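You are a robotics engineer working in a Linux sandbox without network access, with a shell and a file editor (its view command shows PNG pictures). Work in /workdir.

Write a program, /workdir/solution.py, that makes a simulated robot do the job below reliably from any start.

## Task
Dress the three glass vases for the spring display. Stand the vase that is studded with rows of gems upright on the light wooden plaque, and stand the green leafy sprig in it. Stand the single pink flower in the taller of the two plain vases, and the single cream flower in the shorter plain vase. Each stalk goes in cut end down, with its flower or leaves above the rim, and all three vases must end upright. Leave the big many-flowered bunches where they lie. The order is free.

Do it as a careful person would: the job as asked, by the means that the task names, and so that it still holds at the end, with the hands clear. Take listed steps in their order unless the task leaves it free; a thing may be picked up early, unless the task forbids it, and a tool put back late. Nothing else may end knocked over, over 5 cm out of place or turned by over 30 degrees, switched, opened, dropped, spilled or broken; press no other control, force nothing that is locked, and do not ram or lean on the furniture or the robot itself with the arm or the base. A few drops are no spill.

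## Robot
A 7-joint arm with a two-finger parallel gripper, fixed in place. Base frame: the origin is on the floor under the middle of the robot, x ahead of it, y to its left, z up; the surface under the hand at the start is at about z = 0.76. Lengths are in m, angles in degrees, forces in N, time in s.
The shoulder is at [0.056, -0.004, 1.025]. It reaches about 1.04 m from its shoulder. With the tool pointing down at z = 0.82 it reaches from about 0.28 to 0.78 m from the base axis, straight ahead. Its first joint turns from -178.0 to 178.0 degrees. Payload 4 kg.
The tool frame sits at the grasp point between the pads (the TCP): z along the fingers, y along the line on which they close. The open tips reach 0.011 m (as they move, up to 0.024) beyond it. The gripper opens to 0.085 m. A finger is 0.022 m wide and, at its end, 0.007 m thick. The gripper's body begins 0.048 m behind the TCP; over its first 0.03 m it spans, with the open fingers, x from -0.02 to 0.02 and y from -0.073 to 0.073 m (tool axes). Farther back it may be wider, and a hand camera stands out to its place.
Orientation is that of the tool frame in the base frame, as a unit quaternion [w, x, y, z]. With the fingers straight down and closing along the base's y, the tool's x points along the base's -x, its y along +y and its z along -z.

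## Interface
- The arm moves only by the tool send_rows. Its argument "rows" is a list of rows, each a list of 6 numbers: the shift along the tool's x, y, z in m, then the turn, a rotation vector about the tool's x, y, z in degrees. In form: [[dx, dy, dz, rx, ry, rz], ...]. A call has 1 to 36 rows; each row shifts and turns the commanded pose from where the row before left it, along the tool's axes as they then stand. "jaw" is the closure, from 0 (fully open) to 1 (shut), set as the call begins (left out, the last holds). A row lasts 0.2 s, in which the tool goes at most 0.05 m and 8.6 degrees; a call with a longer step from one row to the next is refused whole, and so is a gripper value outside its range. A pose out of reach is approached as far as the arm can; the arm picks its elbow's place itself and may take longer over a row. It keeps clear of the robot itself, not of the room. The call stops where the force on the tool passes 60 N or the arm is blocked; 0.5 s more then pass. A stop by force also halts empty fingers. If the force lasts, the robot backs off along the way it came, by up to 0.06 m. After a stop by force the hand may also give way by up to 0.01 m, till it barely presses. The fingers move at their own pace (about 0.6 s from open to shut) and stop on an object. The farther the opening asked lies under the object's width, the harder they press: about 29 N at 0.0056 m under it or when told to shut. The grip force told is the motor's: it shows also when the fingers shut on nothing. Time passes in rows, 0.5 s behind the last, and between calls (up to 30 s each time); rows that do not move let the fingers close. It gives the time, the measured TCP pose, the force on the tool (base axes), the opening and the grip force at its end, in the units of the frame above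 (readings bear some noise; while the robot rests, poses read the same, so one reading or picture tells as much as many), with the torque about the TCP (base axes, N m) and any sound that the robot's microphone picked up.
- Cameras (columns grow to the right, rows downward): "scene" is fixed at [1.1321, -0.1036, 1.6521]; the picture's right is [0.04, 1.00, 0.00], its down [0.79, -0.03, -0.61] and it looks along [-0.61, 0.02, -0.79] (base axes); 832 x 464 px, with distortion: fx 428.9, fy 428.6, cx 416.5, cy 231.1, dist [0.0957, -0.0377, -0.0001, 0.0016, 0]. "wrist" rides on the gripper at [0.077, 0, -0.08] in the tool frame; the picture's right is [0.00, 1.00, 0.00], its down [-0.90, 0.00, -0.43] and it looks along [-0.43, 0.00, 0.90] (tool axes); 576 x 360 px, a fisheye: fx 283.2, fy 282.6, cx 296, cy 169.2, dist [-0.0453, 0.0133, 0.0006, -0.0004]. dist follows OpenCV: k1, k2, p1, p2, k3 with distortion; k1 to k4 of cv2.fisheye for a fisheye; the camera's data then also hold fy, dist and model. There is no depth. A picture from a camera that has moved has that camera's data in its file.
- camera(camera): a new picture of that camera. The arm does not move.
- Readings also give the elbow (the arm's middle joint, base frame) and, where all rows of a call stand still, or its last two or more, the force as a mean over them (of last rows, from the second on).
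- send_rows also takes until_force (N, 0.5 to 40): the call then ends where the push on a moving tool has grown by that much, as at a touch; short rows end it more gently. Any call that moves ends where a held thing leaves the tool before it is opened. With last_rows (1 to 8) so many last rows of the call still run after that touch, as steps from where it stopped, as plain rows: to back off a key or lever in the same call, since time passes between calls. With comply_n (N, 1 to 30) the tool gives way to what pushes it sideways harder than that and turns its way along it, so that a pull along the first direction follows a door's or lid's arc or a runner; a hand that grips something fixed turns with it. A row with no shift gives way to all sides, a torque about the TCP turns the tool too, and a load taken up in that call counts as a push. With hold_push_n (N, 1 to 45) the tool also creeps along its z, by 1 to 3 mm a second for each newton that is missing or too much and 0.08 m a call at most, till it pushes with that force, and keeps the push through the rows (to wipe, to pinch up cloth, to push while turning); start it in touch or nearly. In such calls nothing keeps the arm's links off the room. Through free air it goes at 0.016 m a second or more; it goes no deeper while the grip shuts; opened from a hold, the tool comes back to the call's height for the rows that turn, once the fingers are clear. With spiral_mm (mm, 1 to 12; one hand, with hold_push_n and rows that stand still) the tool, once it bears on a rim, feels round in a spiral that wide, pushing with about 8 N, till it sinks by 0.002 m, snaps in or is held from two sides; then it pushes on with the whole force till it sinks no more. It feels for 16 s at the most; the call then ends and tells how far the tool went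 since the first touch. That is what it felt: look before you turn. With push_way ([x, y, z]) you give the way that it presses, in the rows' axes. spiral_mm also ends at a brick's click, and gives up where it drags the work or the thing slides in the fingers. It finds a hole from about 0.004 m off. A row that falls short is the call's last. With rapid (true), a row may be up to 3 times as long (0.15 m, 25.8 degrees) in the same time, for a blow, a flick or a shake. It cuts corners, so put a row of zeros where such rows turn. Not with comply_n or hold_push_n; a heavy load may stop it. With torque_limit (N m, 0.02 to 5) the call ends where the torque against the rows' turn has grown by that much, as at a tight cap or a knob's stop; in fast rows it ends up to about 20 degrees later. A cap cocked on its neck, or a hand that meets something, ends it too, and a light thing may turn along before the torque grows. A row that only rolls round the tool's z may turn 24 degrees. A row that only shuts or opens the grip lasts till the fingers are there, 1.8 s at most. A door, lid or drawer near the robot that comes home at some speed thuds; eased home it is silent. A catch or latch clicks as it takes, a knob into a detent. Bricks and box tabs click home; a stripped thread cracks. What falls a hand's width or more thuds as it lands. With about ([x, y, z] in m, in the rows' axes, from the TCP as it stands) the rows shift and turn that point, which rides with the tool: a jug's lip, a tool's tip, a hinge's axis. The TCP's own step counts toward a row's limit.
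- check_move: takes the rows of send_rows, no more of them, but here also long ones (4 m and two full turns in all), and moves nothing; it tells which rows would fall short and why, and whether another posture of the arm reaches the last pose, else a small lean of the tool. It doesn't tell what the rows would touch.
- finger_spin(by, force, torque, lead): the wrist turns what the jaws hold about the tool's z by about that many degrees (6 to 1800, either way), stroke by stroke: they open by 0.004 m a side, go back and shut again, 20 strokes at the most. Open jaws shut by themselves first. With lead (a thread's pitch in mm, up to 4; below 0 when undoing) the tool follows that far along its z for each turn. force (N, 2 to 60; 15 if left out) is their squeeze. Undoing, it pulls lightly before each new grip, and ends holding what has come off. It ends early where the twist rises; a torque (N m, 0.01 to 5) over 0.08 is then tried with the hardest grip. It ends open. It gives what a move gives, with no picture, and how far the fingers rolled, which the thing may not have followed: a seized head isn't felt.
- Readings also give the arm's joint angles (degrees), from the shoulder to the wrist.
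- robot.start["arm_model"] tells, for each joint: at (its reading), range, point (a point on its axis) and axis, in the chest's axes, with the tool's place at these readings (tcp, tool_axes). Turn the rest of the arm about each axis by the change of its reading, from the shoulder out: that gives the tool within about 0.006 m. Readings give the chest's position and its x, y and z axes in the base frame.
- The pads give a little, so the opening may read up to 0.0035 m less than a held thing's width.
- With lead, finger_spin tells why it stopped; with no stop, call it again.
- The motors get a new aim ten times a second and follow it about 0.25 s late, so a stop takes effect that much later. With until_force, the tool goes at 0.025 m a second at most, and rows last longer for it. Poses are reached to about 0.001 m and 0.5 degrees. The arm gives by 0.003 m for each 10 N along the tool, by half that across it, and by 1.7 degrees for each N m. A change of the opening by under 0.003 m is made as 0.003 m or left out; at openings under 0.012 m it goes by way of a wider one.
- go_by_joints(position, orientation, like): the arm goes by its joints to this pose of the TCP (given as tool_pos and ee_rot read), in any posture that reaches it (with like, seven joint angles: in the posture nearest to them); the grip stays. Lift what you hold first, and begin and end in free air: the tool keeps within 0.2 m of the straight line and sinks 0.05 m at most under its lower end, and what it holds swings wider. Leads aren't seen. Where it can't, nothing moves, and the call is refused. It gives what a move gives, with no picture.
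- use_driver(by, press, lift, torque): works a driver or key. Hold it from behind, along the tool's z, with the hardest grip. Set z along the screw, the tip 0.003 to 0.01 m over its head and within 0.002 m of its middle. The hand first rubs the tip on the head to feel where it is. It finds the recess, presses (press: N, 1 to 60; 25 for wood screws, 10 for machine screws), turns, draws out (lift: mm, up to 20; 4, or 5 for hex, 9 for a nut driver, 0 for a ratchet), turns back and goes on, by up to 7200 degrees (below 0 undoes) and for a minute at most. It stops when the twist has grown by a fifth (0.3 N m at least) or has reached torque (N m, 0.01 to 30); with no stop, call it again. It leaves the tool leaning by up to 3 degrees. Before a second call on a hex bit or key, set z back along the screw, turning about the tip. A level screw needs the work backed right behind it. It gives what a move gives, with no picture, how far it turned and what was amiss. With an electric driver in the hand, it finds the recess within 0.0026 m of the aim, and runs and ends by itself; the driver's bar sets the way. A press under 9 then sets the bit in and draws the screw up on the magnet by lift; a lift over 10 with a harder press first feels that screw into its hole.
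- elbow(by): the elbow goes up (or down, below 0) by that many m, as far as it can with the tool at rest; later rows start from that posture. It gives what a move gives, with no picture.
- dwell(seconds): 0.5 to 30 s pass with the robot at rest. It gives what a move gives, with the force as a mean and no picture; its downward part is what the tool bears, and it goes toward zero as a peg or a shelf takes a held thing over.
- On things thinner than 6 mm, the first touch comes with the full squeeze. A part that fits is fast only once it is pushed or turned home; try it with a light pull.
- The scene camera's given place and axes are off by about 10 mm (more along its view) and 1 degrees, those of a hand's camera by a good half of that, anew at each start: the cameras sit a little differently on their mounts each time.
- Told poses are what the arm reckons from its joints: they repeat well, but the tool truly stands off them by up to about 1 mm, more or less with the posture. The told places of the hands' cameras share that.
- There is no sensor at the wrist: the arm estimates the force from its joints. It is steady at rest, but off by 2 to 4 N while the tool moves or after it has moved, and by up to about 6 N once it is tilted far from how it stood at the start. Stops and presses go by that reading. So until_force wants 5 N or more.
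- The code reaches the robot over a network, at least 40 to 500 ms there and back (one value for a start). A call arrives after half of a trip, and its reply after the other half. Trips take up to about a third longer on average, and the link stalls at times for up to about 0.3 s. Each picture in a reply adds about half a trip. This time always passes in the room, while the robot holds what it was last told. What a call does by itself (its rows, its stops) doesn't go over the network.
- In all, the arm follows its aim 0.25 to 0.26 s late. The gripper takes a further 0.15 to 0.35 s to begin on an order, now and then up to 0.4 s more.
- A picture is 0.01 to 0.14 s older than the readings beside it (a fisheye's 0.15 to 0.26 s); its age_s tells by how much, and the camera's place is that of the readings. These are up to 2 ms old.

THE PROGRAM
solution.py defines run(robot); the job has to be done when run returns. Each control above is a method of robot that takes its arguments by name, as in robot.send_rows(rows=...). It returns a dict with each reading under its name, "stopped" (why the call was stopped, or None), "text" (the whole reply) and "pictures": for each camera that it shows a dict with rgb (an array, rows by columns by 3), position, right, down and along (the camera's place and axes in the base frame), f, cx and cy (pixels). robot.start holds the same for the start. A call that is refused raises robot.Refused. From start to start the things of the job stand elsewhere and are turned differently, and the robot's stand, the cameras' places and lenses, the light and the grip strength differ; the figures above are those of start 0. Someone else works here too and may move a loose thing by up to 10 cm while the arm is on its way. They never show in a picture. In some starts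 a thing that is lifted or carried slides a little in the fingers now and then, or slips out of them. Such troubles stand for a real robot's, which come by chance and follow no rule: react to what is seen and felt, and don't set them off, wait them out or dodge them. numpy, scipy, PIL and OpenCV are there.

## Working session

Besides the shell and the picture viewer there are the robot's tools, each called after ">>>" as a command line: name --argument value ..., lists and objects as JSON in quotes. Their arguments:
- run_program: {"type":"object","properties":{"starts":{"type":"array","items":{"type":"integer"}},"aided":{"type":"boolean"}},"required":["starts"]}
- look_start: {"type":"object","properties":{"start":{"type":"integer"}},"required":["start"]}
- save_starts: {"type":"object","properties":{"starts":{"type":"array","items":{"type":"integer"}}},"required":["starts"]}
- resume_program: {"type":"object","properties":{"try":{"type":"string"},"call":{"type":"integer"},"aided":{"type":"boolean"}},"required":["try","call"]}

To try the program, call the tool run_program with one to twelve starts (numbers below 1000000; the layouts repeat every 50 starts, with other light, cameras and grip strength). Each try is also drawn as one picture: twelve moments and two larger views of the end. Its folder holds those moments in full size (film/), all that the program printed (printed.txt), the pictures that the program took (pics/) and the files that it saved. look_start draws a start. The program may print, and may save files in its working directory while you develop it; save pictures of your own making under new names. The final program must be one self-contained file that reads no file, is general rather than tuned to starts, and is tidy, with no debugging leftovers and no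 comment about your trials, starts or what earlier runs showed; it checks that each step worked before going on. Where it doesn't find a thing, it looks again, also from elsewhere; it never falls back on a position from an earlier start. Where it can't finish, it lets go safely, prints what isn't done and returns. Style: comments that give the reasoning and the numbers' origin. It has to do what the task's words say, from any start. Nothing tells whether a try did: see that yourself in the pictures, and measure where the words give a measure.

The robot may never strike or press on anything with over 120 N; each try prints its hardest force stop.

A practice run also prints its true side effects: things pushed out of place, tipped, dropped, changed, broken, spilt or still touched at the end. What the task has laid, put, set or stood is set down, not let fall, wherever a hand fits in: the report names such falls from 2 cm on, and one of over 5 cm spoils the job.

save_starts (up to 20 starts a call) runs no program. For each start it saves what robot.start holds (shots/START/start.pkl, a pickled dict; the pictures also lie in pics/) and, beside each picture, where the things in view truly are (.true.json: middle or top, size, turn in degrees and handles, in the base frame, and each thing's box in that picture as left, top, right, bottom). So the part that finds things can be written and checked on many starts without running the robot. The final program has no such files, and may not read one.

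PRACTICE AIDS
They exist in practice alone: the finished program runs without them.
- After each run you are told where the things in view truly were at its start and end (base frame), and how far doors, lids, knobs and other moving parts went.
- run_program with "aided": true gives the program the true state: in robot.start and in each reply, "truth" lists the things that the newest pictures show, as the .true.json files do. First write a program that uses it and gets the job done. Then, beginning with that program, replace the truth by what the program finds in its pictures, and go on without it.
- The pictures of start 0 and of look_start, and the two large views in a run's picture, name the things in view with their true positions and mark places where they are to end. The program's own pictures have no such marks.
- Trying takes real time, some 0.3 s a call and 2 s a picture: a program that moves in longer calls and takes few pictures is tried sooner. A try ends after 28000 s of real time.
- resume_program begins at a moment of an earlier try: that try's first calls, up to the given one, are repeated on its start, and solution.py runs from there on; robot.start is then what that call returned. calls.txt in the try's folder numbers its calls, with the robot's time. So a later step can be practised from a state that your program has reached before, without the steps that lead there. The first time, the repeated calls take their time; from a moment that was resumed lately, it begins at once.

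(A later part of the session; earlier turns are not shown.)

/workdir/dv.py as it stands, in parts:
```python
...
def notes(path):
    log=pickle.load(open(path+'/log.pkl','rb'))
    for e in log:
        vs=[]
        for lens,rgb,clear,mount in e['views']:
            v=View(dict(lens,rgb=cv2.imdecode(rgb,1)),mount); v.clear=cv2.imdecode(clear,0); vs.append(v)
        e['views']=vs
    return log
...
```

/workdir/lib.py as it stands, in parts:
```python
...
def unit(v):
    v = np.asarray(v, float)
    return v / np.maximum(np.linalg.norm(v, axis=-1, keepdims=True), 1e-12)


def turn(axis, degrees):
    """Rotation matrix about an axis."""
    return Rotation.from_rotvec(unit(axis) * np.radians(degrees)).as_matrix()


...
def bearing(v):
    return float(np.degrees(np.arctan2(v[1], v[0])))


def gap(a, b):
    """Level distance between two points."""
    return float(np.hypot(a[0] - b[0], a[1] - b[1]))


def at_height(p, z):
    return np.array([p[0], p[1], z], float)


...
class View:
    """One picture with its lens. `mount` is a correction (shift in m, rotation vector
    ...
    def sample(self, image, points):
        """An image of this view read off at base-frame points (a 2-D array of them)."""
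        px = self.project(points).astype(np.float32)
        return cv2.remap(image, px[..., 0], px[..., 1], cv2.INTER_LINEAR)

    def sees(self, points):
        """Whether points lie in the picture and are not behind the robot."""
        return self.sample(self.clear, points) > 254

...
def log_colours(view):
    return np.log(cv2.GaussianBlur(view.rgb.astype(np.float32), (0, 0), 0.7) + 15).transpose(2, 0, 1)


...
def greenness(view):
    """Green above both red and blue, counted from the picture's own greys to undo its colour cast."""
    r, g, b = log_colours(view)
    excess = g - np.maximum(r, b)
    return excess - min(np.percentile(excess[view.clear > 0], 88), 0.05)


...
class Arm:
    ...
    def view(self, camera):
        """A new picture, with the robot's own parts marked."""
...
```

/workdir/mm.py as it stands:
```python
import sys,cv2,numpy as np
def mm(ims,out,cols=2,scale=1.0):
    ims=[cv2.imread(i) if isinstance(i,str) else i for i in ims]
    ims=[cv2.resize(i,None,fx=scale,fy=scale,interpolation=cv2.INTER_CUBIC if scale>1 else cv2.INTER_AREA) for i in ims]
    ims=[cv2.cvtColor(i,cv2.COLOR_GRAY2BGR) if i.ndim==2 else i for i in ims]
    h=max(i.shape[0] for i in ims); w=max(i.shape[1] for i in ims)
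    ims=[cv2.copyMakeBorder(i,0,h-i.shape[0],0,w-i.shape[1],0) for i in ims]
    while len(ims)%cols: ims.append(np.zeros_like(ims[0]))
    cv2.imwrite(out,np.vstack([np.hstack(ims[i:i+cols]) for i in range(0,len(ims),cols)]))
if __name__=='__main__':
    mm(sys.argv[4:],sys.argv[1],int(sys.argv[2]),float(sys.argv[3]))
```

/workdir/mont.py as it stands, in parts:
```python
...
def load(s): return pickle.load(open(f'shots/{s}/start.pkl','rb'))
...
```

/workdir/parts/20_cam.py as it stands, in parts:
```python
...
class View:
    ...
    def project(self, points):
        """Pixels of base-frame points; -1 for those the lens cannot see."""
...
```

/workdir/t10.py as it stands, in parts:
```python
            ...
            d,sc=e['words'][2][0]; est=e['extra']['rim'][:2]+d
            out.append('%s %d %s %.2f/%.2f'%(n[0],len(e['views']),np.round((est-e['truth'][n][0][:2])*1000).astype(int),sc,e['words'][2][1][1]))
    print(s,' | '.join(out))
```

```bash
cd /workdir; cut -c1-220 runs/010_start4/notes.txt | sed 's/np.float64//g' | grep -v "stalk_in\|plaque \[\|shows" | head -90
```

```text
0 [25 45s] found [505, 635] [0.505 0.247 0.774] 0.89 [(True, 0.212, 0.16, 0.0), (False, 0.276, 0.14, 0.03), (False, 0.28, 0.14, -0.01)]   TRUTH {'jewelled vase': ([0.206,0.346,0.852],81.0,0),'wooden plaque': ([0.508,0.24
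1 [35 78s] vase [0.4368 0.7215 0.9483] 0.54 0.52 3 [0.03, 216.0]   TRUTH {'tall vase': ([0.634,0.575,0.873],-149.0,0)}
2 [42 94s] vase [0.6343 0.5745 0.9828] 0.51 0.7 3 [0.021, 189.0]
3 [48 115s] refused it found no way there; nothing moved
4 [49 117s] refused it found no way there; nothing moved
5 [49 117s] refused it found no way there; nothing moved
6 [55 138s] refused it found no way there; nothing moved
7 [67 164s] vase [0.2093 0.346  0.9422] 0.43 0.48 3 [0.038, 207.0]
8 [68 164s] SETBACK the vases could not be told apart
9 [98 222s] found [853, 796] [0.507 0.247 0.774] 0.9 [(True, 0.212, 0.17, 0.0), (False, 0.276, 0.15, -0.05), (False, 0.276, 0.13, 0.02)]
10 [106 254s] vase [0.6333 0.575  0.9838] 0.57 0.64 3 [0.022, 189.0]
11 [115 272s] vase [0.4318 0.717  0.949 ] 0.48 0.56 3 [0.023, 153.0]
12 [123 288s] vase [0.1983 0.809  0.9665] 0.44 0.18 3 [0.056, 126.0]
13 [126 295s] refused it found no way there; nothing moved
14 [133 310s] vase [0.2093 0.3455 0.9425] 0.4 0.54 3 [0.034, 129.0]
15 [134 313s] refused it found no way there; nothing moved
16 [134 313s] refused it found no way there; nothing moved
17 [135 319s] refused it found no way there; nothing moved
18 [148 346s] spot gem vase [([-0.004, 0.0, 0.0], 0.54)]
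21 [153 353s] spot gem vase [([0.004, 0.001, 0.0], 0.58), ([0.006, 0.003, 0.014], 0.49)]
22 [156 358s] spot gem vase [([0.005, 0.002, 0.0], 0.54), ([-0.003, 0.005, 0.014], 0.31)]
23 [159 365s] pinched 0.0052 [0.2 0.6 0.9]   TRUTH {'jewelled vase': ([0.206,0.345,0.853],82.0,0)}
24 [162 367s] lifted 0.0052 [-0.2  0.5 -7.1] INHAND [-0.002 -0.039  0.082]   TRUTH {'jewelled vase': ([0.206,0.344,0.893],83.0,1)}
26 [167 379s] down True 0.011799999999999922 [ 0.5  0.5 -2.8] INHAND [-0.002 -0.04   0.087]   TRUTH {'jewelled vase': ([0.506,0.245,0.867],85.0,0),'wooden plaque': ([0.508,0.248,0.767],111.0,0)}
27 [175 392s] spot gem vase [([0.002, -0.002, 0.014], 0.53)]   TRUTH {'jewelled vase': ([0.506,0.244,0.866],85.0,0)}
30 [182 405s] spot tall vase [([0.0, -0.001, 0.0], 0.61)]
32 [188 415s] located pink flower [([[0.53, 0.026, 0.761], [0.724, 0.22, 0.799]], 0.274, 0.17, 0.07)]
35 [196 427s] gripped 0.0029 [0.  1.  0.8] [19. 62.  6. 49. -6. 69. 31.] [ 0.0003 -0.0001  0.0048] [ 0.99  0.01 -0.13]   TRUTH {'pink': ([0.643,0.142,0.788],-109.0,83)}
36 [200 431s] lifted 0.0029 INHAND [-0.074 -0.004  0.011]   TRUTH {'pink': ([0.641,0.143,0.918],-109.0,83)}
37 [204 440s] swivel 0.51 [-0.     0.    -0.004] [ 24.  54. -16.  26. -55.  64.  71.] INHAND [-0.074 -0.002  0.011]   TRUTH {'pink': ([0.631,0.587,1.186],-86.0,6)}
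38 [204 440s] rim [-0.001 -0.001  0.   ] 0.58 1.0
39 [207 444s] swivel 0.39 [0.001 0.    0.002] [ 22.  52. -17.  39. -60.  58.  82.] INHAND [-0.075 -0.003  0.011]   TRUTH {'pink': ([0.629,0.587,1.131],-86.0,6)}
40 [213 458s] home False [0.0004 0.0004 0.0011] [-0.7 -0.9  4.8] INHAND [-0.075 -0.003  0.01 ]   TRUTH {'pink': ([0.631,0.578,0.94],-86.0,6)}
41 [224 478s] spot tall vase [([0.001, 0.0, 0.0], 0.58)]   TRUTH {'pink': ([0.629,0.589,0.934],-88.0,19)}
43 [231 491s] spot short vase [([0.001, 0.0, 0.0], 0.65)]
45 [238 503s] located cream flower [([[0.07, 0.456, 0.763], [0.244, 0.67, 0.797]], 0.276, 0.18, -0.06)]
48 [247 518s] gripped 0.004 [-0.8 -0.2  0.8] [ 78.  62.   7.  50.  -6.  68. -23.] [-0.0002  0.0001  0.0058] [ 0.99  0.   -0.12]   TRUTH {'cream': ([0.17,0.584,0.781],134.0,83)}
49 [251 522s] lifted 0.004 INHAND [-0.076 -0.002  0.017]   TRUTH {'cream': ([0.169,0.584,0.91],133.0,82)}
50 [255 533s] swivel 0.24 [-0.  0. -0.] [ 50.  44.  -4.  44. -53.  42.  62.] INHAND [-0.078 -0.002  0.017]   TRUTH {'cream': ([0.429,0.757,1.146],138.0,13)}
51 [256 533s] SETBACK the cream flower does not show in the hand INHAND [-0.077 -0.002  0.016]   TRUTH {'cream': ([0.429,0.757,1.147],138.0,13)}
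52 [263 546s] spot short vase [([0.0, 0.0, 0.0], 0.43)] INHAND [-0.078 -0.001  0.01 ]   TRUTH {'cream': ([0.443,0.414,1.102],124.0,57)}
54 [266 553s] swivel 0.31 [-0.002 -0.    -0.025] [ 42.  41. -17.  58. -64.  34.  80.] INHAND [-0.079 -0.002  0.007]   TRUTH {'cream': ([0.43,0.729,1.151],138.0,11)}
55 [268 555s] swivel 0.19 [0. 0. 0.] [ 44.  43. -16.  54. -63.  32.  80.] INHAND [-0.079 -0.001  0.006]   TRUTH {'cream': ([0.431,0.752,1.146],137.0,10)}
56 [269 555s] SETBACK the cream flower does not show in the hand INHAND [-0.078 -0.001  0.006]   TRUTH {'cream': ([0.431,0.752,1.147],137.0,10)}
57 [278 572s] spot short vase [([0.0, 0.0, 0.0], 0.43)] INHAND [-0.079 -0.001 -0.013]   TRUTH {'cream': ([0.445,0.396,1.117],129.0,63)}
59 [281 578s] swivel 0.23 [ 0.002  0.    -0.039] [ 45.  44. -16.  54. -64.  33.  80.] INHAND [-0.081 -0.    -0.013]   TRUTH {'cream': ([0.431,0.733,1.149],139.0,17)}
60 [282 578s] SETBACK the cream flower does not show in the hand INHAND [-0.08  -0.    -0.013]   TRUTH {'cream': ([0.431,0.733,1.15],139.0,17)}
61 [290 594s] spot short vase [([0.0, 0.0, 0.0], 0.43)] INHAND [-0.08  -0.001 -0.013]   TRUTH {'cream': ([0.444,0.396,1.117],129.0,63)}
63 [293 601s] swivel 0.24 [ 0.002 -0.    -0.037] [ 46.  43. -13.  54. -66.  34.  80.] INHAND [-0.08  -0.002 -0.013]   TRUTH {'cream': ([0.43,0.734,1.15],139.0,17)}
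64 [294 601s] SETBACK the cream flower does not show in the hand
65 [302 616s] spot short vase [([0.0, 0.0, 0.0], 0.44)] INHAND [-0.077 -0.    -0.025]   TRUTH {'cream': ([0.447,0.388,1.125],132.0,66)}
67 [305 622s] swivel 0.12 [ 0.007 -0.    -0.062] [ 45.  43. -15.  54. -64.  33.  79.] INHAND [-0.079 -0.    -0.024]   TRUTH {'cream': ([0.431,0.723,1.153],140.0,21)}
68 [306 622s] SETBACK the cream flower does not show in the hand
   call 311 send_rows stopped: None ['heard: thud']
69 [320 651s] spot gem vase [([0.0, 0.0, 0.0], 0.54)]   TRUTH {'cream': ([0.155,0.577,0.781],133.0,83)}
72 [326 660s] located sprig [([[0.637, -0.191, 0.765], [0.501, -0.03, 0.771]], 0.21, 0.24, 0.0)]
75 [335 676s] gripped 0.0056 [-0.1 -0.2  1.5] [ -9.  40.  -5. 103.   6.  37. 134.] [ 0.     -0.0001  0.0149] [ 1.    0.   -0.05]   TRUTH {'sprig': ([0.545,-0.049,0.781],-45.0,0)}
76 [339 680s] lifted 0.0056 INHAND [-0.024  0.018  0.003]   TRUTH {'sprig': ([0.545,-0.05,0.913],-45.0,4)}
77 [343 690s] swivel 0.44 [-0.    0.   -0.01] [-34.  32. -42.  95. -65.  72. 121.] INHAND [-0.024  0.019  0.001]   TRUTH {'sprig': ([0.528,0.253,1.165],-63.0,79)}
78 [345 692s] swivel 0.54 [0. 0. 0.] [-35.  34. -44.  96. -66.  71. 123.] INHAND [-0.023  0.019  0.002]   TRUTH {'sprig': ([0.528,0.255,1.164],-56.0,82)}
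79 [345 692s] rim [0.001 0.002 0.   ] 0.53 1.0
80 [348 697s] swivel 0.43 [0. 0. 0.] [-34.  40. -43. 100. -65.  68. 130.] INHAND [-0.024  0.02   0.001]   TRUTH {'sprig': ([0.529,0.254,1.11],-56.0,82)}
81 [353 708s] home True [0.0007 0.0007 0.0038] [-2.8  1.2  1.8] INHAND [-0.024  0.019  0.002]   TRUTH {'sprig': ([0.529,0.247,0.961],-55.0,82)}
82 [366 732s] spot gem vase [([0.0, 0.002, 0.0], 0.44)]   TRUTH {'sprig': ([0.496,0.284,0.946],-114.0,110)}
85 [373 745s] spot gem vase [([-0.001, 0.0, 0.0], 0.5)]
88 [381 760s] spot short vase [([0.0, -0.0, 0.0], 0.57)]
90 [389 776s] spot tall vase [([-0.001, 0.002, 0.0], 0.56)]
92 [396 790s] spot short vase [([0.0, 0.0, 0.0], 0.62)]
94 [402 802s] located cream flower [([[0.054, 0.449, 0.763], [0.23, 0.661, 0.798]], 0.276, 0.2, -0.05)]
97 [411 814s] gripped 0.004 [ 0.1 -0.1 -0.9] [ 76.  60.  -2.  55.   2.  65. -29.] [ 0.0002 -0.0005  0.0046] [ 0.99 -0.01 -0.14]   TRUTH {'cream': ([0.156,0.576,0.781],133.0,83)}
98 [415 818s] lifted 0.004 INHAND [-0.074 -0.001  0.017]   TRUTH {'cream': ([0.156,0.577,0.911],133.0,83)}
99 [420 828s] swivel 0.26 [-0.001  0.    -0.014] [ 52.  40. -12.  54. -28.  22.  38.] INHAND [-0.077 -0.002  0.009]   TRUTH {'cream': ([0.439,0.751,1.148],123.0,16)}
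100 [422 831s] swivel 0.23 [0. 0. 0.] [ 48.  41. -22.  56. -17.  16.  32.] INHAND [-0.077 -0.001  0.009]   TRUTH {'cream': ([0.441,0.757,1.146],123.0,13)}
101 [423 831s] SETBACK the cream flower does not show in the hand
102 [430 843s] spot short vase [([0.0, 0.0, 0.0], 0.42)] INHAND [-0.076 -0.001  0.01 ]   TRUTH {'cream': ([0.331,0.54,1.057],86.0,76)}
104 [433 850s] swivel 0.32 [-0.001 -0.    -0.021] [ 36.  41. -41.  68.   8.   2.  17.] INHAND [-0.078 -0.001  0.   ]   TRUTH {'cream': ([0.433,0.732,1.151],122.0,10)}
105 [435 852s] swivel 0.34 [0. 0. 0.] [ 33.  42. -44.  74.  13. -10.  15.] INHAND [-0.078 -0.001 -0.001]   TRUTH {'cream': ([0.435,0.735,1.15],122.0,4)}
106 [435 852s] rim [0. 0. 0.] 0.56 1.0
107 [438 858s] swivel 0.23 [-0.    -0.     0.002] [ 33.  46. -44.  79.  15. -16.  16.] INHAND [-0.078 -0.001  0.   ]   TRUTH {'cream': ([0.435,0.736,1.096],122.0,4)}
108 [443 870s] home False [0.0009 0.0004 0.0028] [-1.5  0.1  5. ] INHAND [-0.078 -0.001 -0.006]   TRUTH {'cream': ([0.432,0.722,0.94],123.0,6)}
109 [454 891s] spot short vase [([-0.001, -0.001, 0.0], 0.53)]   TRUTH {'cream': ([0.441,0.746,0.929],129.0,22)}
111 [462 904s] spot gem vase [([-0.0, -0.003, 0.0], 0.44)]
114 [471 921s] spot short vase [([0.001, 0.0, 0.0], 0.52)]
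116 [479 936s] spot tall vase [([-0.0, -0.003, 0.0], 0.58)]
```

```bash
cd /workdir; cat runs/010_start33/printed.txt; cat t11.py; cat > t13.py <<'E'
from dv import *
import sys
def crops(path,idx,out):
    log=notes(path); ims=[]
    for i in idx:
        e=log[i]; v=e['views'][0]; held=e['extra']['held']; P=e['p']+held@e['R'].T
        uv=v.project(P) if hasattr(v,'project') else None
        uv=uv[0] if isinstance(uv,tuple) else uv
        c=uv.mean(0).astype(int); x0=int(np.clip(c[0]-70,0,832-140)); y0=int(np.clip(c[1]-70,0,464-140))
        im=cv2.resize(v.rgb[y0:y0+140,x0:x0+140,::-1],None,fx=3.5,fy=3.5,interpolation=cv2.INTER_CUBIC)
        for q in uv[[0,60,-1]]: cv2.circle(im,tuple(((q-[x0,y0]+0.5)*3.5).astype(int).tolist()),6,(0,0,255),1)
        cv2.putText(im,'%s %d %s'%(path[-2:],i,e['words'][1]),(5,20),0,0.6,(0,255,255),2); ims.append(im)
    return ims
if __name__=='__main__':
    ims=crops('runs/010_start33',[23,31,48],0)+crops('runs/010_start4',[50,55,100],0)
    mm(ims,'v/a.png',3,1.0)
E
cat parts/20_cam.py; python3 t13.py
```

```text
Not done: the pink flower does not stand in the tall vase.
from dv import *
import sys
ims=[]
for path in sys.argv[1:]:
    log=notes(path); n=0
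    for e in log:
        if e['words'][0] in ('over',) and 'held' in e['extra'] and n<3:
            n+=1
            v=e['views'][-1]; held=e['extra']['held']; new,sc=refit_held(v,e['p'],e['R'],held)
            # score with nothing there: turn the hand's pose aside
            fake=max(refit_held(v,e['p']+d,e['R'],held)[1] for d in (0.06*e['R'][:,1],-0.06*e['R'][:,1]))
            pts=e['p']+new@e['R'].T; px=v.project(pts)
            c=px[len(px)//3]; im=cv2.getRectSubPix(v.rgb[:,:,::-1].copy(),(150,150),tuple(map(float,c)))
            im=cv2.resize(im,None,fx=2,fy=2,interpolation=cv2.INTER_CUBIC)
            for q in px[[0,-1]]: cv2.circle(im,tuple(((q-c+[75,75])*2).astype(int).tolist()),5,(255,0,255),1)
            ray=unit(pts[0]-v.place); cv2.putText(im,'%s y=%.2f s=%.2f f=%.2f d=%.0f'%(path.split('start')[1],ray@e['R'][:,1],sc,fake,1000*(new[0]-held[0])[2]),(3,15),0,0.5,(0,255,255),1)
            ims.append(im)
mm(ims,'v/a.png',6)
# ---------------------------------------------------------------- cameras

class View:
    """One picture with its lens. `mount` is a correction (shift in m, rotation vector
    in rad, camera axes) that all pictures of one camera share."""

    def __init__(self, picture, mount):
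        self.rgb = np.ascontiguousarray(picture["rgb"][..., :3])
        self.lens = picture
        self.fisheye = picture.get("model") == "fisheye"
        self.told_place = np.array(picture["position"], float)
        self.told_axes = np.column_stack([picture[k] for k in ("right", "down", "along")])
        self.mount = mount
        self.cache = {}
        rows, columns = np.indices(self.rgb.shape[:2])
        self.clear = np.full(rows.shape, 255, np.uint8)
        if self.fisheye:                               # its picture goes black 60 degrees off the axis
            self.clear[np.hypot(columns - picture["cx"], rows - picture["cy"]) > 0.98 * picture["f"]] = 0

    @property
    def place(self):
        return self.told_place + self.told_axes @ self.mount[:3]

    @property
    def axes(self):
        return self.told_axes @ Rotation.from_rotvec(self.mount[3:]).as_matrix()

    def project(self, points):
        """Pixels of base-frame points; -1 for those the lens cannot see."""
        c = (np.asarray(points, float) - self.place) @ self.axes
        x, y, z = c[..., 0], c[..., 1], c[..., 2]
        k = list(self.lens.get("dist", [])) + [0.0] * 5
        if self.fisheye:
            r = np.maximum(np.hypot(x, y), 1e-9)
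            t = np.arctan2(r, z)
            s = t * (1 + t**2 * (k[0] + t**2 * (k[1] + t**2 * (k[2] + t**2 * k[3])))) / r
            u, v, seen = x * s, y * s, t < 1.4
        else:
            x, y = x / np.maximum(z, 1e-6), y / np.maximum(z, 1e-6)
            seen = (z > 0) & (x * x + y * y < 1.6)     # beyond, the polynomial folds back
            x, y = np.where(seen, x, 0), np.where(seen, y, 0)
            r2 = x * x + y * y
            s = 1 + r2 * (k[0] + r2 * (k[1] + r2 * k[4]))
            u = x * s + 2 * k[2] * x * y + k[3] * (r2 + 2 * x * x)
            v = y * s + k[2] * (r2 + 2 * y * y) + 2 * k[3] * x * y
        f = self.lens["f"]
        px = np.stack([u * f + self.lens["cx"], v * self.lens.get("fy", f) + self.lens["cy"]], -1)
        return np.where(seen[..., None], px, -1.0)

    def camera_rays(self, pixels):
        """Unit rays through the pixels, in the camera's axes."""
        f = self.lens["f"]
        K = np.array([[f, 0, self.lens["cx"]], [0, self.lens.get("fy", f), self.lens["cy"]], [0, 0, 1]])
        px = np.asarray(pixels, float).reshape(-1, 1, 2)
        undistort = cv2.fisheye.undistortPoints if self.fisheye else cv2.undistortPoints
        flat = undistort(px, K, np.array(self.lens.get("dist", [0.0] * 4), float)).reshape(-1, 2)
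        return unit(np.column_stack([flat, np.ones(len(flat))]))

    def hit(self, rays, z):
        """Where rays (camera axes) meet the level z."""
        d, o = rays @ self.axes.T, self.place
        return o + d * ((z - o[2]) / np.minimum(d[:, 2], -1e-3))[:, None]

    def sample(self, image, points):
        """An image of this view read off at base-frame points (a 2-D array of them)."""
        px = self.project(points).astype(np.float32)
        return cv2.remap(image, px[..., 0], px[..., 1], cv2.INTER_LINEAR)

    def sees(self, points):
        """Whether points lie in the picture and are not behind the robot."""
        return self.sample(self.clear, points) > 254

    def hide(self, points):
        """Mark the outline of these points as blocked by the robot."""
        px = self.project(points)
        px = px[(px != -1).any(1)]
        if len(px) > 2:
            cv2.fillConvexPoly(self.clear, cv2.convexHull(np.clip(px, -4000, 4000).astype(np.int32)), 0)


class Grid:
    """Square raster over the table; rows run along x, columns along y."""

    def __init__(self, centre, half, step):
        self.step, self.n = step, 2 * int(round(half / step)) + 1
        self.corner = np.asarray(centre, float)[:2] - step * (self.n // 2)

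    def place(self, cells, z):
        xy = self.corner + self.step * np.asarray(cells, float)
        return np.concatenate([xy, np.broadcast_to(z, xy.shape[:-1])[..., None]], -1)

    def cells(self, points):
        return (np.asarray(points)[..., :2] - self.corner) / self.step

    def level(self, z):
        return self.place(np.stack(np.indices((self.n, self.n)), -1), z)


def matches(first, second, grid, reach):
    """Cells that show the same spot in two top-down pictures, by patch correlation."""
    (a, a_ok, corners), (b, b_ok, _) = first, second
    half, found = 10, []
    far = half + reach
    for i, j in corners:
        if min(i, j) < far or max(i, j) >= grid.n - far or not b_ok[i, j]:
            continue
        score = cv2.matchTemplate(b[i - far:i + far + 1, j - far:j + far + 1],
                                  a[i - half:i + half + 1, j - half:j + half + 1], cv2.TM_CCOEFF_NORMED)
        u, v = np.unravel_index(score.argmax(), score.shape)
        if score[u, v] < 0.75 or min(u, v) == 0 or max(u, v) == 2 * reach:
            continue
        fine = [0.5 * (lo - hi) / min(lo + hi - 2 * score[u, v], -1e-6) for lo, hi in
                ((score[u - 1, v], score[u + 1, v]), (score[u, v - 1], score[u, v + 1]))]
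        found.append([i, j, i + u - reach + fine[0], j + v - reach + fine[1]])
    return np.array(found).reshape(-1, 2, 2)


def calibrate(views, centre):
    """Correct both cameras' mounts in place, so that the flat pattern on the table falls
    on the same spots from all views. The hand's known moves fix the frame. Returns the
    number of spots that agree, for the wrist and for the scene camera."""
    grid = Grid(centre, 0.75, 0.0025)
    level = grid.level(TABLE)
    mounts = [next(v.mount for v in views if v.fisheye == kind) for kind in (True, False)]
    spread = np.array([0.006] * 3 + [0.011] * 3 + [0.012] * 3 + [0.018] * 3)   # the told errors
    agree = [0, 0]
    for wrist_reach, scene_reach in ((10, 26), (4, 8), (3, 3)):
        flats = []
        for view in views:
            grey = np.log(view.sample(cv2.cvtColor(view.rgb, cv2.COLOR_RGB2GRAY), level) + np.float32(25))
            grey = cv2.GaussianBlur(grey, (0, 0), 0.8)
            steep = unit(view.place - level)[..., 2] > 0.55
            ok = cv2.erode((view.sees(level) & steep).astype(np.uint8), np.ones((23, 23), np.uint8))
            corners = cv2.goodFeaturesToTrack(grey, 160, 0.02, 12, mask=ok, blockSize=9)
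            flats.append((grey, ok, [] if corners is None else corners[:, 0, ::-1].astype(int)))
        pairs = []
        for a, b in itertools.combinations(range(len(views)), 2):
            if not (views[a].fisheye or views[b].fisheye):
                continue
            reach = wrist_reach if views[a].fisheye and views[b].fisheye else scene_reach
            cells = matches(flats[a], flats[b], grid, reach)
            if len(cells):
                pairs.append([(views[k], views[k].camera_rays(views[k].project(grid.place(cells[:, n], TABLE))))
                              for n, k in enumerate((a, b))])
        if not pairs:
            break

        def misses(x):
            mounts[0][:], mounts[1][:] = x[:6], x[6:]
            return [(va.hit(ra, TABLE) - vb.hit(rb, TABLE))[:, :2] for (va, ra), (vb, rb) in pairs]

        x = np.concatenate(mounts)
        for scale in (0.02, 0.006, 0.002, 0.001):   # ever stricter: raised things and the floor drop out
            if scale <= scene_reach * grid.step:
                x = least_squares(lambda x: np.append(np.vstack(misses(x)), 0.001 * x / spread), x,
                                  loss="cauchy", f_scale=scale, x_scale=spread, max_nfev=12).x
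        agree = [0, 0]
        for ((va, _), (vb, _)), miss in zip(pairs, misses(x)):
            agree[not (va.fisheye and vb.fisheye)] += int((np.linalg.norm(miss, axis=1) < 0.002).sum())
    return agree
```

View /workdir/v/a.png

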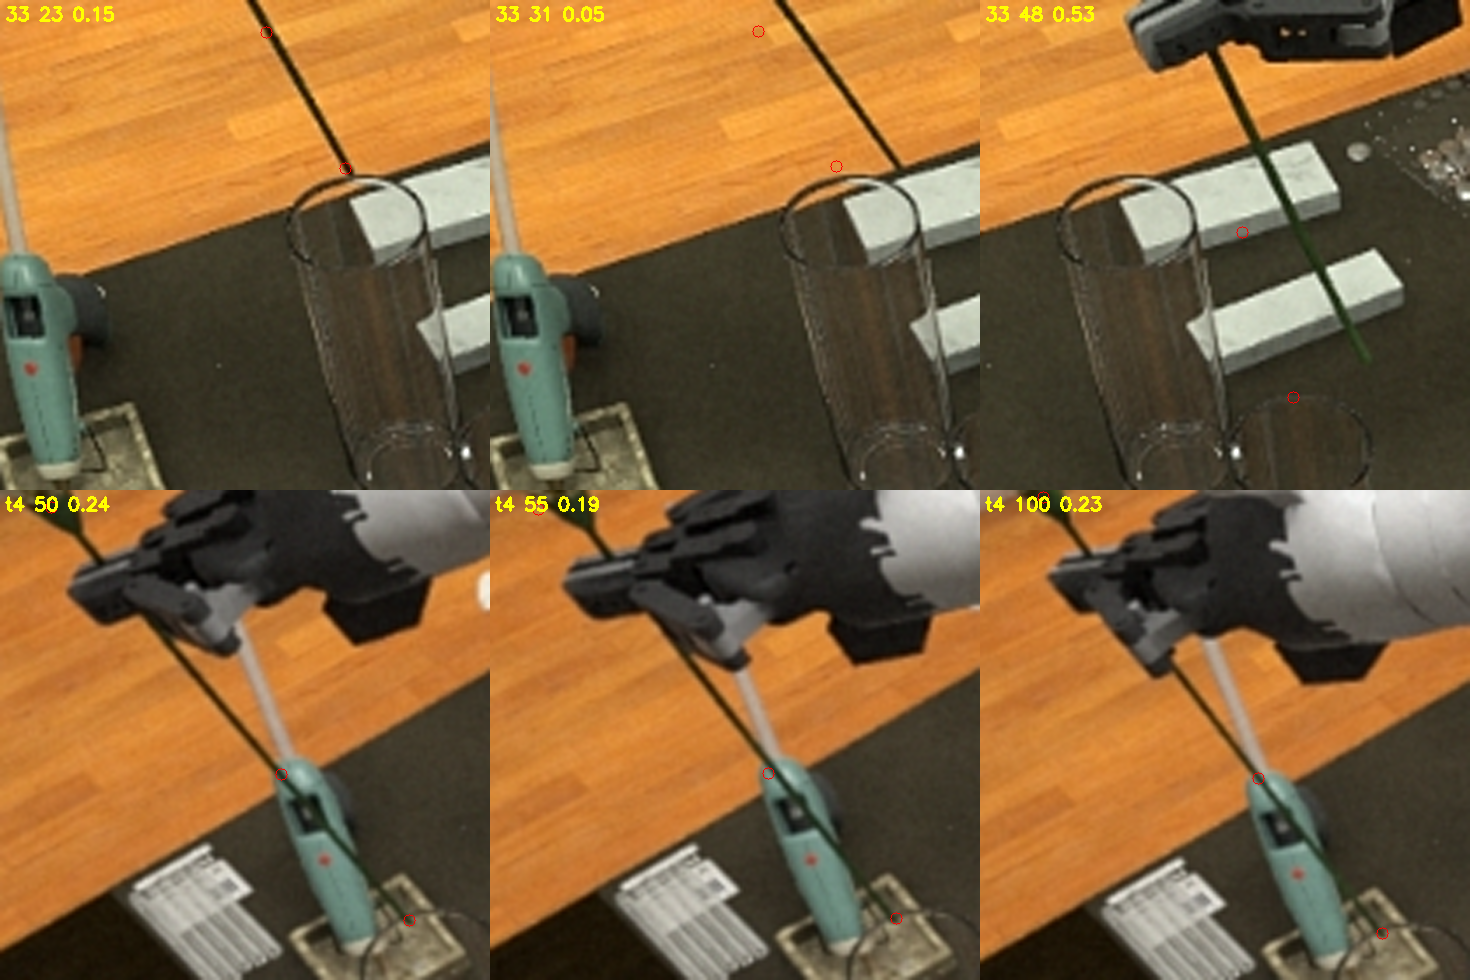

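```bash
cd /workdir; grep -n "log_colours" -A8 parts/30_vases.py parts/32_plaque.py parts/20_cam.py | head -40; cat parts/30_vases.py; cat parts/45_body.py
```

```text
parts/32_plaque.py:23:def log_colours(view):
parts/32_plaque.py-24-    return np.log(cv2.GaussianBlur(view.rgb.astype(np.float32), (0, 0), 0.7) + 15).transpose(2, 0, 1)
parts/32_plaque.py-25-
parts/32_plaque.py-26-
parts/32_plaque.py-27-def ramp(x, low, high):
parts/32_plaque.py-28-    return np.clip((x - low) / (high - low), 0, 1)
parts/32_plaque.py-29-
parts/32_plaque.py-30-
parts/32_plaque.py-31-@cached
--
parts/32_plaque.py:34:    r, g, b = log_colours(view)
parts/32_plaque.py-35-    return ramp(g, np.log(105), np.log(140)) * ramp(g - r, -0.34, -0.24) * ramp(g - b, 0.05, 0.16)
parts/32_plaque.py-36-
parts/32_plaque.py-37-
parts/32_plaque.py-38-def find_plaque(views, centre, half):
parts/32_plaque.py-39-    """Middle and bearing of the best plaque-sized patch of light wood, and how well it fits (0 to 1)."""
parts/32_plaque.py-40-    angles, result = np.arange(0, 180, 6.0), None
parts/32_plaque.py-41-    for step in (0.005, 0.0015):
parts/32_plaque.py-42-        grid = Grid(centre, half + 0.11, step)
# ---------------------------------------------------------------- finding the vases

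@dataclass
class Vase:
    rim: np.ndarray         # middle of the rim
    score: float            # how clearly the rim showed, 0 to 1
    base: float = TABLE     # height of what it stands on
    leaning: float = None   # bearing toward which its stem leans; None while it is empty

    @property
    def floor(self):
        return self.base + VASE_FLOOR


def line_field(view):
    """Thin lines in a picture, light or dark (clear glass shows either way): per pixel
    their strength, capped at 1, times cos and sin of twice the angle of their normal."""
    if "lines" not in view.cache:
        grey = np.log(view.rgb.astype(np.float32) + 30)
        yy, xx, xy = (ndimage.gaussian_filter(grey, (1.2, 1.2, 0), order=(*o, 0)) for o in ((2, 0), (0, 2), (1, 1)))
        field = (np.sign(xx + yy) * np.stack([xx - yy, 2 * xy])).mean(3).transpose(1, 2, 0)
        size = np.linalg.norm(field, axis=2, keepdims=True)
        grain = np.percentile(size[view.clear > 0], 30)
        field = field / np.sqrt(size**2 + (4 * grain)**2)
        view.cache["lines"] = np.ascontiguousarray(field * (view.clear[..., None] > 0), np.float32)
    return view.cache["lines"]


RING = RIM_RADIUS * np.array([heading(angle) for angle in np.arange(0, 360, 7.5)])


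def rim_support(view, rims):
    """For rims with these middles: the mean of the line field along them, and the share in view."""
    px = view.project(rims[:, None] + RING).astype(np.float32)
    along = unit(np.roll(px, -1, 1) - np.roll(px, 1, 1))
    field = cv2.remap(line_field(view), px[..., 0], px[..., 1], cv2.INTER_LINEAR)
    seen = cv2.remap(view.clear, px[..., 0], px[..., 1], cv2.INTER_LINEAR) > 254
    fit = field[..., 0] * (along[..., 1]**2 - along[..., 0]**2) - field[..., 1] * 2 * along[..., 0] * along[..., 1]
    steep = np.clip(4 * (unit(view.place - rims)[:, 2] - 0.3), 0, 1)     # seen edge-on, a rim tells little
    return steep * (fit * seen).mean(1), steep * seen.mean(1)


def rim_score(views, rims):
    support, share = np.array([rim_support(view, rims) for view in views]).transpose(1, 0, 2)
    return support.sum(0) / (share.sum(0) + 0.15 * len(views))    # a glimpse in one view of many counts less


def rim_votes(views, grid, z):
    """rim_score for a whole raster at one height, roughly, as a convolution."""
    level = grid.level(z)
    k = int(RIM_RADIUS / grid.step) + 3
    i, j = np.mgrid[-k:k + 1, -k:k + 1] * grid.step
    ring = np.exp(-0.5 * ((np.hypot(i, j) - RIM_RADIUS) / (0.5 * grid.step))**2)
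    ring /= ring.sum()
    total, share = np.zeros(level.shape[:2], complex), np.zeros(level.shape[:2])
    for view in views:
        px = view.project(level).astype(np.float32)
        field = cv2.remap(line_field(view), px[..., 0], px[..., 1], cv2.INTER_LINEAR)
        field = field[..., 0] + 1j * field[..., 1]
        normal = np.sqrt(field)
        on_table = [d[..., 0] * normal.real + d[..., 1] * normal.imag for d in np.gradient(px, axis=(0, 1))]
        weight = np.clip(4 * (unit(view.place - level)[..., 2] - 0.3), 0, 1)
        total += weight * np.abs(field) * np.exp(2j * np.arctan2(on_table[1], on_table[0]))
        share += weight * (cv2.remap(view.clear, px[..., 0], px[..., 1], cv2.INTER_LINEAR) > 254)
    twice = 2 * np.arctan2(j, i)
    votes = cv2.filter2D(total.real.copy(), -1, ring * np.cos(twice)) + cv2.filter2D(total.imag.copy(), -1, ring * np.sin(twice))
    return votes / (cv2.filter2D(share, -1, ring) + 0.15 * len(views))


def fit_rim(views, rim, rise):
    """The best rim near this one; its height may change by up to about `rise`."""
    for step in (0.002, 0.001, 0.0005):
        lifts = np.arange(-4, 5) * rise / 6 * step / 0.002 if rise else [0]
        trials = rim + np.array(list(itertools.product(np.arange(-3, 4) * step, np.arange(-3, 4) * step, lifts)))
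        scores = rim_score(views, trials)
        rim = trials[scores.argmax()]
    return Vase(rim, float(scores.max()))


def find_vases(views, centre, half, heights, count):
    """The clearest rims within `half` of the centre, best first. Only at its true height
    does a rim fall on one circle from all views, which sets it off from the table's pattern."""
    grid = Grid(centre, half + RIM_RADIUS, 0.0025)
    votes = np.array([rim_votes(views, grid, z) for z in heights])
    best, level = votes.max(0), grid.level(0.0)
    rise = 0.012 if len(heights) > 1 else 0
    vases = []
    for _ in range(count):
        i, j = np.unravel_index(best.argmax(), best.shape)
        vases.append(fit_rim(views, at_height(level[i, j], heights[votes[:, i, j].argmax()]), rise))
        best[np.linalg.norm(level - level[i, j], axis=2) < 2 * RIM_RADIUS] = -1
    return sorted(vases, key=lambda vase: -vase.score)


def gem_rows(views, vase):
    """How strongly the wall is beaded from foot to rim, and the bearing of the beaded side.
    Plain glass only has streaks along its height; what shows through it differs by view."""
    angle, z = np.meshgrid(np.arange(0, 360, 3.0), np.arange(0.018, 0.113, 0.001))
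    out = np.stack([np.cos(np.radians(angle)), np.sin(np.radians(angle)), 0 * z], -1)
    wall = at_height(vase.rim, TABLE) + out * (0.038 + 0.027 * z)[..., None] + z[..., None] * UP
    waves = np.exp(2j * np.pi * z[:, 0] / GEM_PITCH)
    total, weights = 0, 0.3
    for view in views:
        grey = np.log(view.sample(cv2.cvtColor(view.rgb, cv2.COLOR_RGB2GRAY), wall) + np.float32(30))
        ripple = grey - ndimage.gaussian_filter1d(grey, 7, axis=0)
        ripple /= np.sqrt(ndimage.uniform_filter1d(ripple**2, 19, axis=0) + 0.02**2)
        weight = view.sees(wall).all(0) * (unit(view.place - wall) * out).sum(-1).mean(0)**2
        total, weights = total + weight * np.abs(waves @ ripple / len(z))**2, weights + weight
    beads = total / weights
    side = ndimage.uniform_filter1d(beads, 40, mode="wrap")     # the gems cover a third of the round
    return float(side.max()), float(angle[0, side.argmax()])
def box(xs, ys, zs):
    """Points over a box: enough of them that its outline stays true through a fisheye."""
    return np.array(list(itertools.product(*(np.linspace(*ends, 4) for ends in (xs, ys, zs)))))


def finger_boxes(width):
    """Pads and links as the wrist camera sees them (tool axes), with 3 mm to spare."""
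    tip, y = 0.027 - 0.013 * (width / 0.085) ** 2, width / 2
    parts = [box((-0.014, 0.014), (y - 0.004, y + 0.016), (tip - 0.045, tip)),
             box((-0.022, 0.022), (y - 0.004, y + 0.036), (tip - 0.06, tip - 0.036)),
             box((-0.022, 0.022), (0.3 * y, y + 0.036), (-0.06, tip - 0.056))]
    palm = box((-0.022, 0.022), (-0.04, 0.04), (-0.06, -0.046))
    return parts + [part * [1, -1, 1] for part in parts] + [palm]


# Balls (x, y, z, radius; tool axes) that wrap the hand: fingers, their links, the box on its
# back, the two cameras, and the barrel up to the wrist. Measured in the scene camera's picture.
HAND = np.array([(0, 0.025, 0.005, 0.018), (0, -0.025, 0.005, 0.018), (0, 0.05, -0.045, 0.025),
                 (0, -0.05, -0.045, 0.025), (-0.035, 0, -0.09, 0.03), (0.08, 0, -0.095, 0.028),
                 (0.055, 0, -0.15, 0.045)] + [(0, 0, -z, 0.048) for z in np.arange(0.11, 0.32, 0.05)])
# The hand's back, which is its underside when it holds a stalk upright: pads, links and box.
HAND_BACK = np.vstack([box((-0.011, -0.011), (-0.033, 0.033), (-0.02, 0.024)),
                       box((-0.02, -0.02), (-0.06, 0.06), (-0.078, -0.03)),
                       box((-0.065, -0.065), (-0.03, 0.03), (-0.12, -0.078))])
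NO_LOAD = np.zeros((0, 4))
MAST = (-0.06, 0.17, 0.035, 2.0)        # the robot's own camera mast: x, y, radius, top


def body_balls(kin, q, load):
    """Middles and radii of balls round the upper arm (5), the forearm (4), the hand and its load."""
    tcp, tool, joints, _ = kin.forward(q)
    carried = np.vstack([HAND, load])
    upper = [joints[:, 1] + s * (joints[:, 3] - joints[:, 1]) for s in np.linspace(0, 1, 5)]
    fore = [joints[:, 3] + s * (joints[:, 5] - joints[:, 3]) for s in np.linspace(0.2, 0.8, 4)]
    middles = np.concatenate([np.stack(upper + fore, 1), tcp[:, None] + carried[:, :3] @ tool.transpose(0, 2, 1)], 1)
    return middles, np.append(np.full(9, 0.06), carried[:, 3])


def clearance(kin, q, load, posts, floor):
    """For each posture, the least room to upright cylinders (x, y, radius, top), to the
    level `floor`, and between the hand with its load and the robot's own upper arm."""
    middles, radii = body_balls(kin, q, load)
    room = (middles[:, 5:, 2] - radii[5:] - floor).min(1)
    for x, y, radius, top in [MAST, *posts]:
        out, over = np.hypot(middles[..., 0] - x, middles[..., 1] - y) - radius, middles[..., 2] - top
        room = np.minimum(room, (np.hypot(np.maximum(out, 0), np.maximum(over, 0)) - radii).min(1))
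    apart = np.linalg.norm(middles[:, 9:, None] - middles[:, None, :3], axis=3) - radii[9:, None] - 0.06
    return np.minimum(room, apart.min((1, 2)))


def in_sight(view, points, middles, radii):
    """Whether points lie in a camera's picture with none of these balls in front of them."""
    ray, off = unit(view.place - points)[:, None], middles - points[:, None]
    along = (off * ray).sum(-1, keepdims=True)
    hidden = (along[..., 0] > 0) & (np.linalg.norm(off - along * ray, axis=-1) < radii)
    return view.sees(points[None])[0] & ~hidden.any(1)
```

```bash
cd /workdir; cat > t14.py <<'E'
from dv import *
import sys,os
def collect():
    out=[]
    for path in sorted(glob.glob('runs/009_*')+glob.glob('runs/01*')):
        try: log=notes(path)
        except Exception as ex: print(path,ex); continue
        for i,e in enumerate(log):
            if e['words'][0] in('over','swivel') and 'held' in e['extra'] and e['views']:
                v=e['views'][-1]; v.cache={}
                out.append((path[5:],i,dict(v.lens,rgb=v.rgb),v.clear,v.mount,e['p'],e['R'],e['extra']['held'],e['truth']))
    pickle.dump(out,open('held_set.pkl','wb'))
def refit2(view,p,R,held,mode):
    grip, free = held[np.abs(held[:, 0]).argmin()], held[:, 0] < -0.02
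    trials = np.array([(held - grip) @ turn([0, 1, 0], swivel) + grip + [0, 0, shift]
                       for swivel in np.arange(-35, 35.1, 0.5) for shift in (0, -0.002, 0.002, -0.004, 0.004)])
    points = p + trials[:, free] @ R.T
    aside = 0.007 * unit(np.cross(np.gradient(points, axis=1), points - view.place))
    seen = view.sees(points - aside) & view.sees(points + aside)
    r,g,b=log_colours(view)
    ims={'g':[greenness(view)/0.08],'gd':[greenness(view)/0.08,-r/0.3],'sum':[greenness(view)/0.08-r/0.3],'gr':[(g-r)/0.1],'gr2':[(g-r)/0.1,-r/0.3]}[mode]
    ridge=-9
    for im in ims:
        middle, left, right = (view.sample(im, points + k * aside) for k in (0, -1, 1))
        ridge=np.maximum(ridge,middle - np.maximum(left, right))
    ridge = np.maximum(ridge / (np.abs(ridge) + 1), -0.2)
    score = (ridge * seen).sum(1) / np.maximum(seen.sum(1), 0.5 * free.sum())
    k=score.argmax(); far=np.linalg.norm(trials[:,0]-trials[k,0],axis=1)>0.02
    return trials[k], float(score.max()), float(score[far].max())
if __name__=='__main__':
    if len(sys.argv)>1: collect()
    S=pickle.load(open('held_set.pkl','rb')); modes=['g','gd','sum','gr2']; res=[]
    for name,i,lens,clear,mount,p,R,held,truth in S:
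        v=View(lens,mount); v.clear=clear
        row=[]
        for m in modes:
            h,s,second=refit2(v,p,R,held,m); fake=max(refit2(v,p+d,R,held,m)[1] for d in (0.06*R[:,1],-0.06*R[:,1]))
            row.append((s,second,fake,1000*h[0,2]))
        res.append(row); row=np.array(row)
        if row[:,0].min()<0.45 or np.ptp(row[:,3])>3: print(name,i,' | '.join('%.2f %.2f %.2f %4.0f'%tuple(r) for r in row))
    res=np.array(res); print(len(res))
    for k,m in enumerate(modes): print(m,'min',np.round(np.sort(res[:,k,0])[:5],2),'second',np.round(np.sort(res[:,k,1])[-4:],2),'fake',np.round(np.sort(res[:,k,2])[-4:],2))
E
python3 t14.py c
```

```text
009_start10 21 0.44 0.00 0.29   -7 | 0.63 0.06 0.29   -5 | 0.70 0.05 0.15   -5 | 0.63 0.07 0.25   -5
009_start21 45 0.62 0.48 -0.02   53 | 0.68 0.57 0.00   48 | 0.78 0.65 -0.02   49 | 0.66 0.55 0.00   48
009_start24 18 0.11 0.03 0.02   31 | 0.18 0.17 0.11   31 | 0.17 0.14 0.09   31 | 0.18 0.17 0.11   31
009_start24 29 0.03 0.02 0.03   16 | 0.18 0.16 0.23  -28 | 0.23 0.15 0.19  -28 | 0.16 0.15 0.24    5
010_start33 23 0.15 0.00 0.08   29 | 0.74 0.05 0.28   35 | 0.73 0.01 0.27   35 | 0.74 0.04 0.27   35
010_start33 27 0.10 -0.01 0.04   12 | 0.73 0.04 0.30   21 | 0.72 0.00 0.30   21 | 0.73 0.03 0.30   21
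010_start33 31 0.05 -0.02 0.05   -6 | 0.71 0.03 0.28    0 | 0.69 -0.00 0.27    0 | 0.71 0.02 0.28    0
010_start33 35 0.03 -0.02 0.07  -29 | 0.59 0.03 0.30  -23 | 0.58 -0.00 0.27  -23 | 0.59 0.03 0.30  -23
010_start33 39 0.07 -0.01 0.05  -42 | 0.57 0.03 0.29  -35 | 0.55 -0.00 0.28  -38 | 0.57 0.03 0.29  -35
010_start33 85 0.12 -0.01 0.09   31 | 0.74 0.04 0.26   35 | 0.72 0.00 0.24   36 | 0.74 0.03 0.26   35
010_start33 89 0.15 -0.01 0.12   15 | 0.74 0.03 0.27   23 | 0.69 0.00 0.26   23 | 0.74 0.03 0.27   23
010_start33 93 0.06 -0.01 0.01   15 | 0.73 0.04 0.26    7 | 0.70 0.01 0.23    7 | 0.73 0.03 0.26    7
010_start33 97 0.07 -0.01 0.03  -20 | 0.70 0.04 0.25  -12 | 0.66 -0.01 0.24  -12 | 0.70 0.04 0.25  -12
010_start4 39 0.39 -0.01 0.10   36 | 0.61 0.05 0.21   36 | 0.67 0.02 0.25   36 | 0.60 0.06 0.21   36
010_start4 50 0.24 -0.01 0.41   36 | 0.55 0.04 0.41   38 | 0.55 0.06 0.43   36 | 0.46 0.07 0.40   38
010_start4 54 0.31 0.09 0.34   11 | 0.57 0.17 0.45   13 | 0.48 0.14 0.48   13 | 0.54 0.14 0.49   13
010_start4 55 0.19 -0.01 0.33   11 | 0.43 0.13 0.34    9 | 0.37 0.10 0.27    9 | 0.34 0.12 0.30    9
010_start4 59 0.23 -0.01 0.25  -29 | 0.27 0.09 0.30  -29 | 0.29 0.09 0.26  -29 | 0.24 0.08 0.36  -29
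010_start4 63 0.24 0.00 0.26  -27 | 0.27 0.08 0.32  -27 | 0.31 0.10 0.30  -27 | 0.23 0.08 0.36  -27
010_start4 67 0.12 0.01 0.25  -51 | 0.14 0.13 0.29  -51 | 0.18 0.10 0.23  -51 | 0.12 0.12 0.32  -89
010_start4 77 0.44 0.08 0.34   11 | 0.66 0.16 0.67   11 | 0.68 0.09 0.72   11 | 0.64 0.15 0.67   11
010_start4 80 0.43 0.06 0.33   11 | 0.54 0.17 0.52   11 | 0.64 0.07 0.60   11 | 0.52 0.16 0.50   11
010_start4 99 0.26 0.01 0.44   21 | 0.52 0.15 0.49   23 | 0.44 0.09 0.50   21 | 0.45 0.13 0.53   23
010_start4 100 0.23 -0.00 0.51   21 | 0.52 0.12 0.56   21 | 0.48 0.07 0.57   21 | 0.42 0.14 0.56   21
010_start4 104 0.32 0.09 0.25   -0 | 0.48 0.13 0.32    2 | 0.41 0.10 0.29    2 | 0.45 0.15 0.33   -0
010_start4 105 0.34 0.06 0.28   -0 | 0.50 0.10 0.35   -0 | 0.53 0.09 0.32   -0 | 0.38 0.10 0.37   -0
010_start4 107 0.23 0.21 0.11    2 | 0.45 0.28 0.18   -0 | 0.45 0.34 0.18   -0 | 0.32 0.15 0.17   -0
90
g min [0.03 0.03 0.05 0.06 0.07] second [0.38 0.48 0.58 0.63] fake [0.68 0.68 0.72 0.74]
gd min [0.14 0.18 0.18 0.27 0.27] second [0.4  0.57 0.59 0.66] fake [0.68 0.7  0.72 0.74]
sum min [0.17 0.18 0.23 0.29 0.31] second [0.44 0.65 0.73 0.76] fake [0.69 0.72 0.72 0.74]
gr2 min [0.12 0.16 0.18 0.23 0.24] second [0.37 0.55 0.56 0.64] fake [0.66 0.67 0.68 0.7 ]
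```

```bash
cd /workdir; cat > t15.py <<'E'
from dv import *
log=notes('runs/010_start4'); ims=[]
for i in (7,14,1):
    e=log[i]
    for v in e['views']:
        c=v.project(at_height(e['extra']['rim'],0.86)); im=cv2.getRectSubPix(v.rgb[:,:,::-1].copy(),(200,200),tuple(map(float,c)))
        im=cv2.resize(im,None,fx=2,fy=2,interpolation=cv2.INTER_CUBIC)
        cv2.putText(im,'%d b=%.0f d=%.2f'%(i,bearing(v.place-e['extra']['rim']),gap(v.place,e['extra']['rim'])),(3,15),0,0.5,(0,255,255),1); ims.append(im)
mm(ims,'v/a.png',3)
E
python3 t15.py; grep -h "\] vase \[" runs/009*/notes.txt runs/010*/notes.txt | sed 's/TRUTH.*//' | awk '{print $(NF-1), $0}' | sort -n | awk '{print $1}' | tr '\n' ' '
```

```text
[0.015, [0.016, [0.017, [0.017, [0.017, [0.018, [0.02, [0.02, [0.02, [0.021, [0.022, [0.022, [0.022, [0.023, [0.023, [0.023, [0.023, [0.023, [0.024, [0.025, [0.026, [0.026, [0.026, [0.027, [0.027, [0.027, [0.027, [0.03, [0.032, [0.034, [0.034, [0.036, [0.038, [0.055, [0.055, [0.056, [0.056, [0.057, [0.058, [0.06, [0.08, [0.081, [0.083, [0.084, [0.087, [0.087, [0.094, 
```

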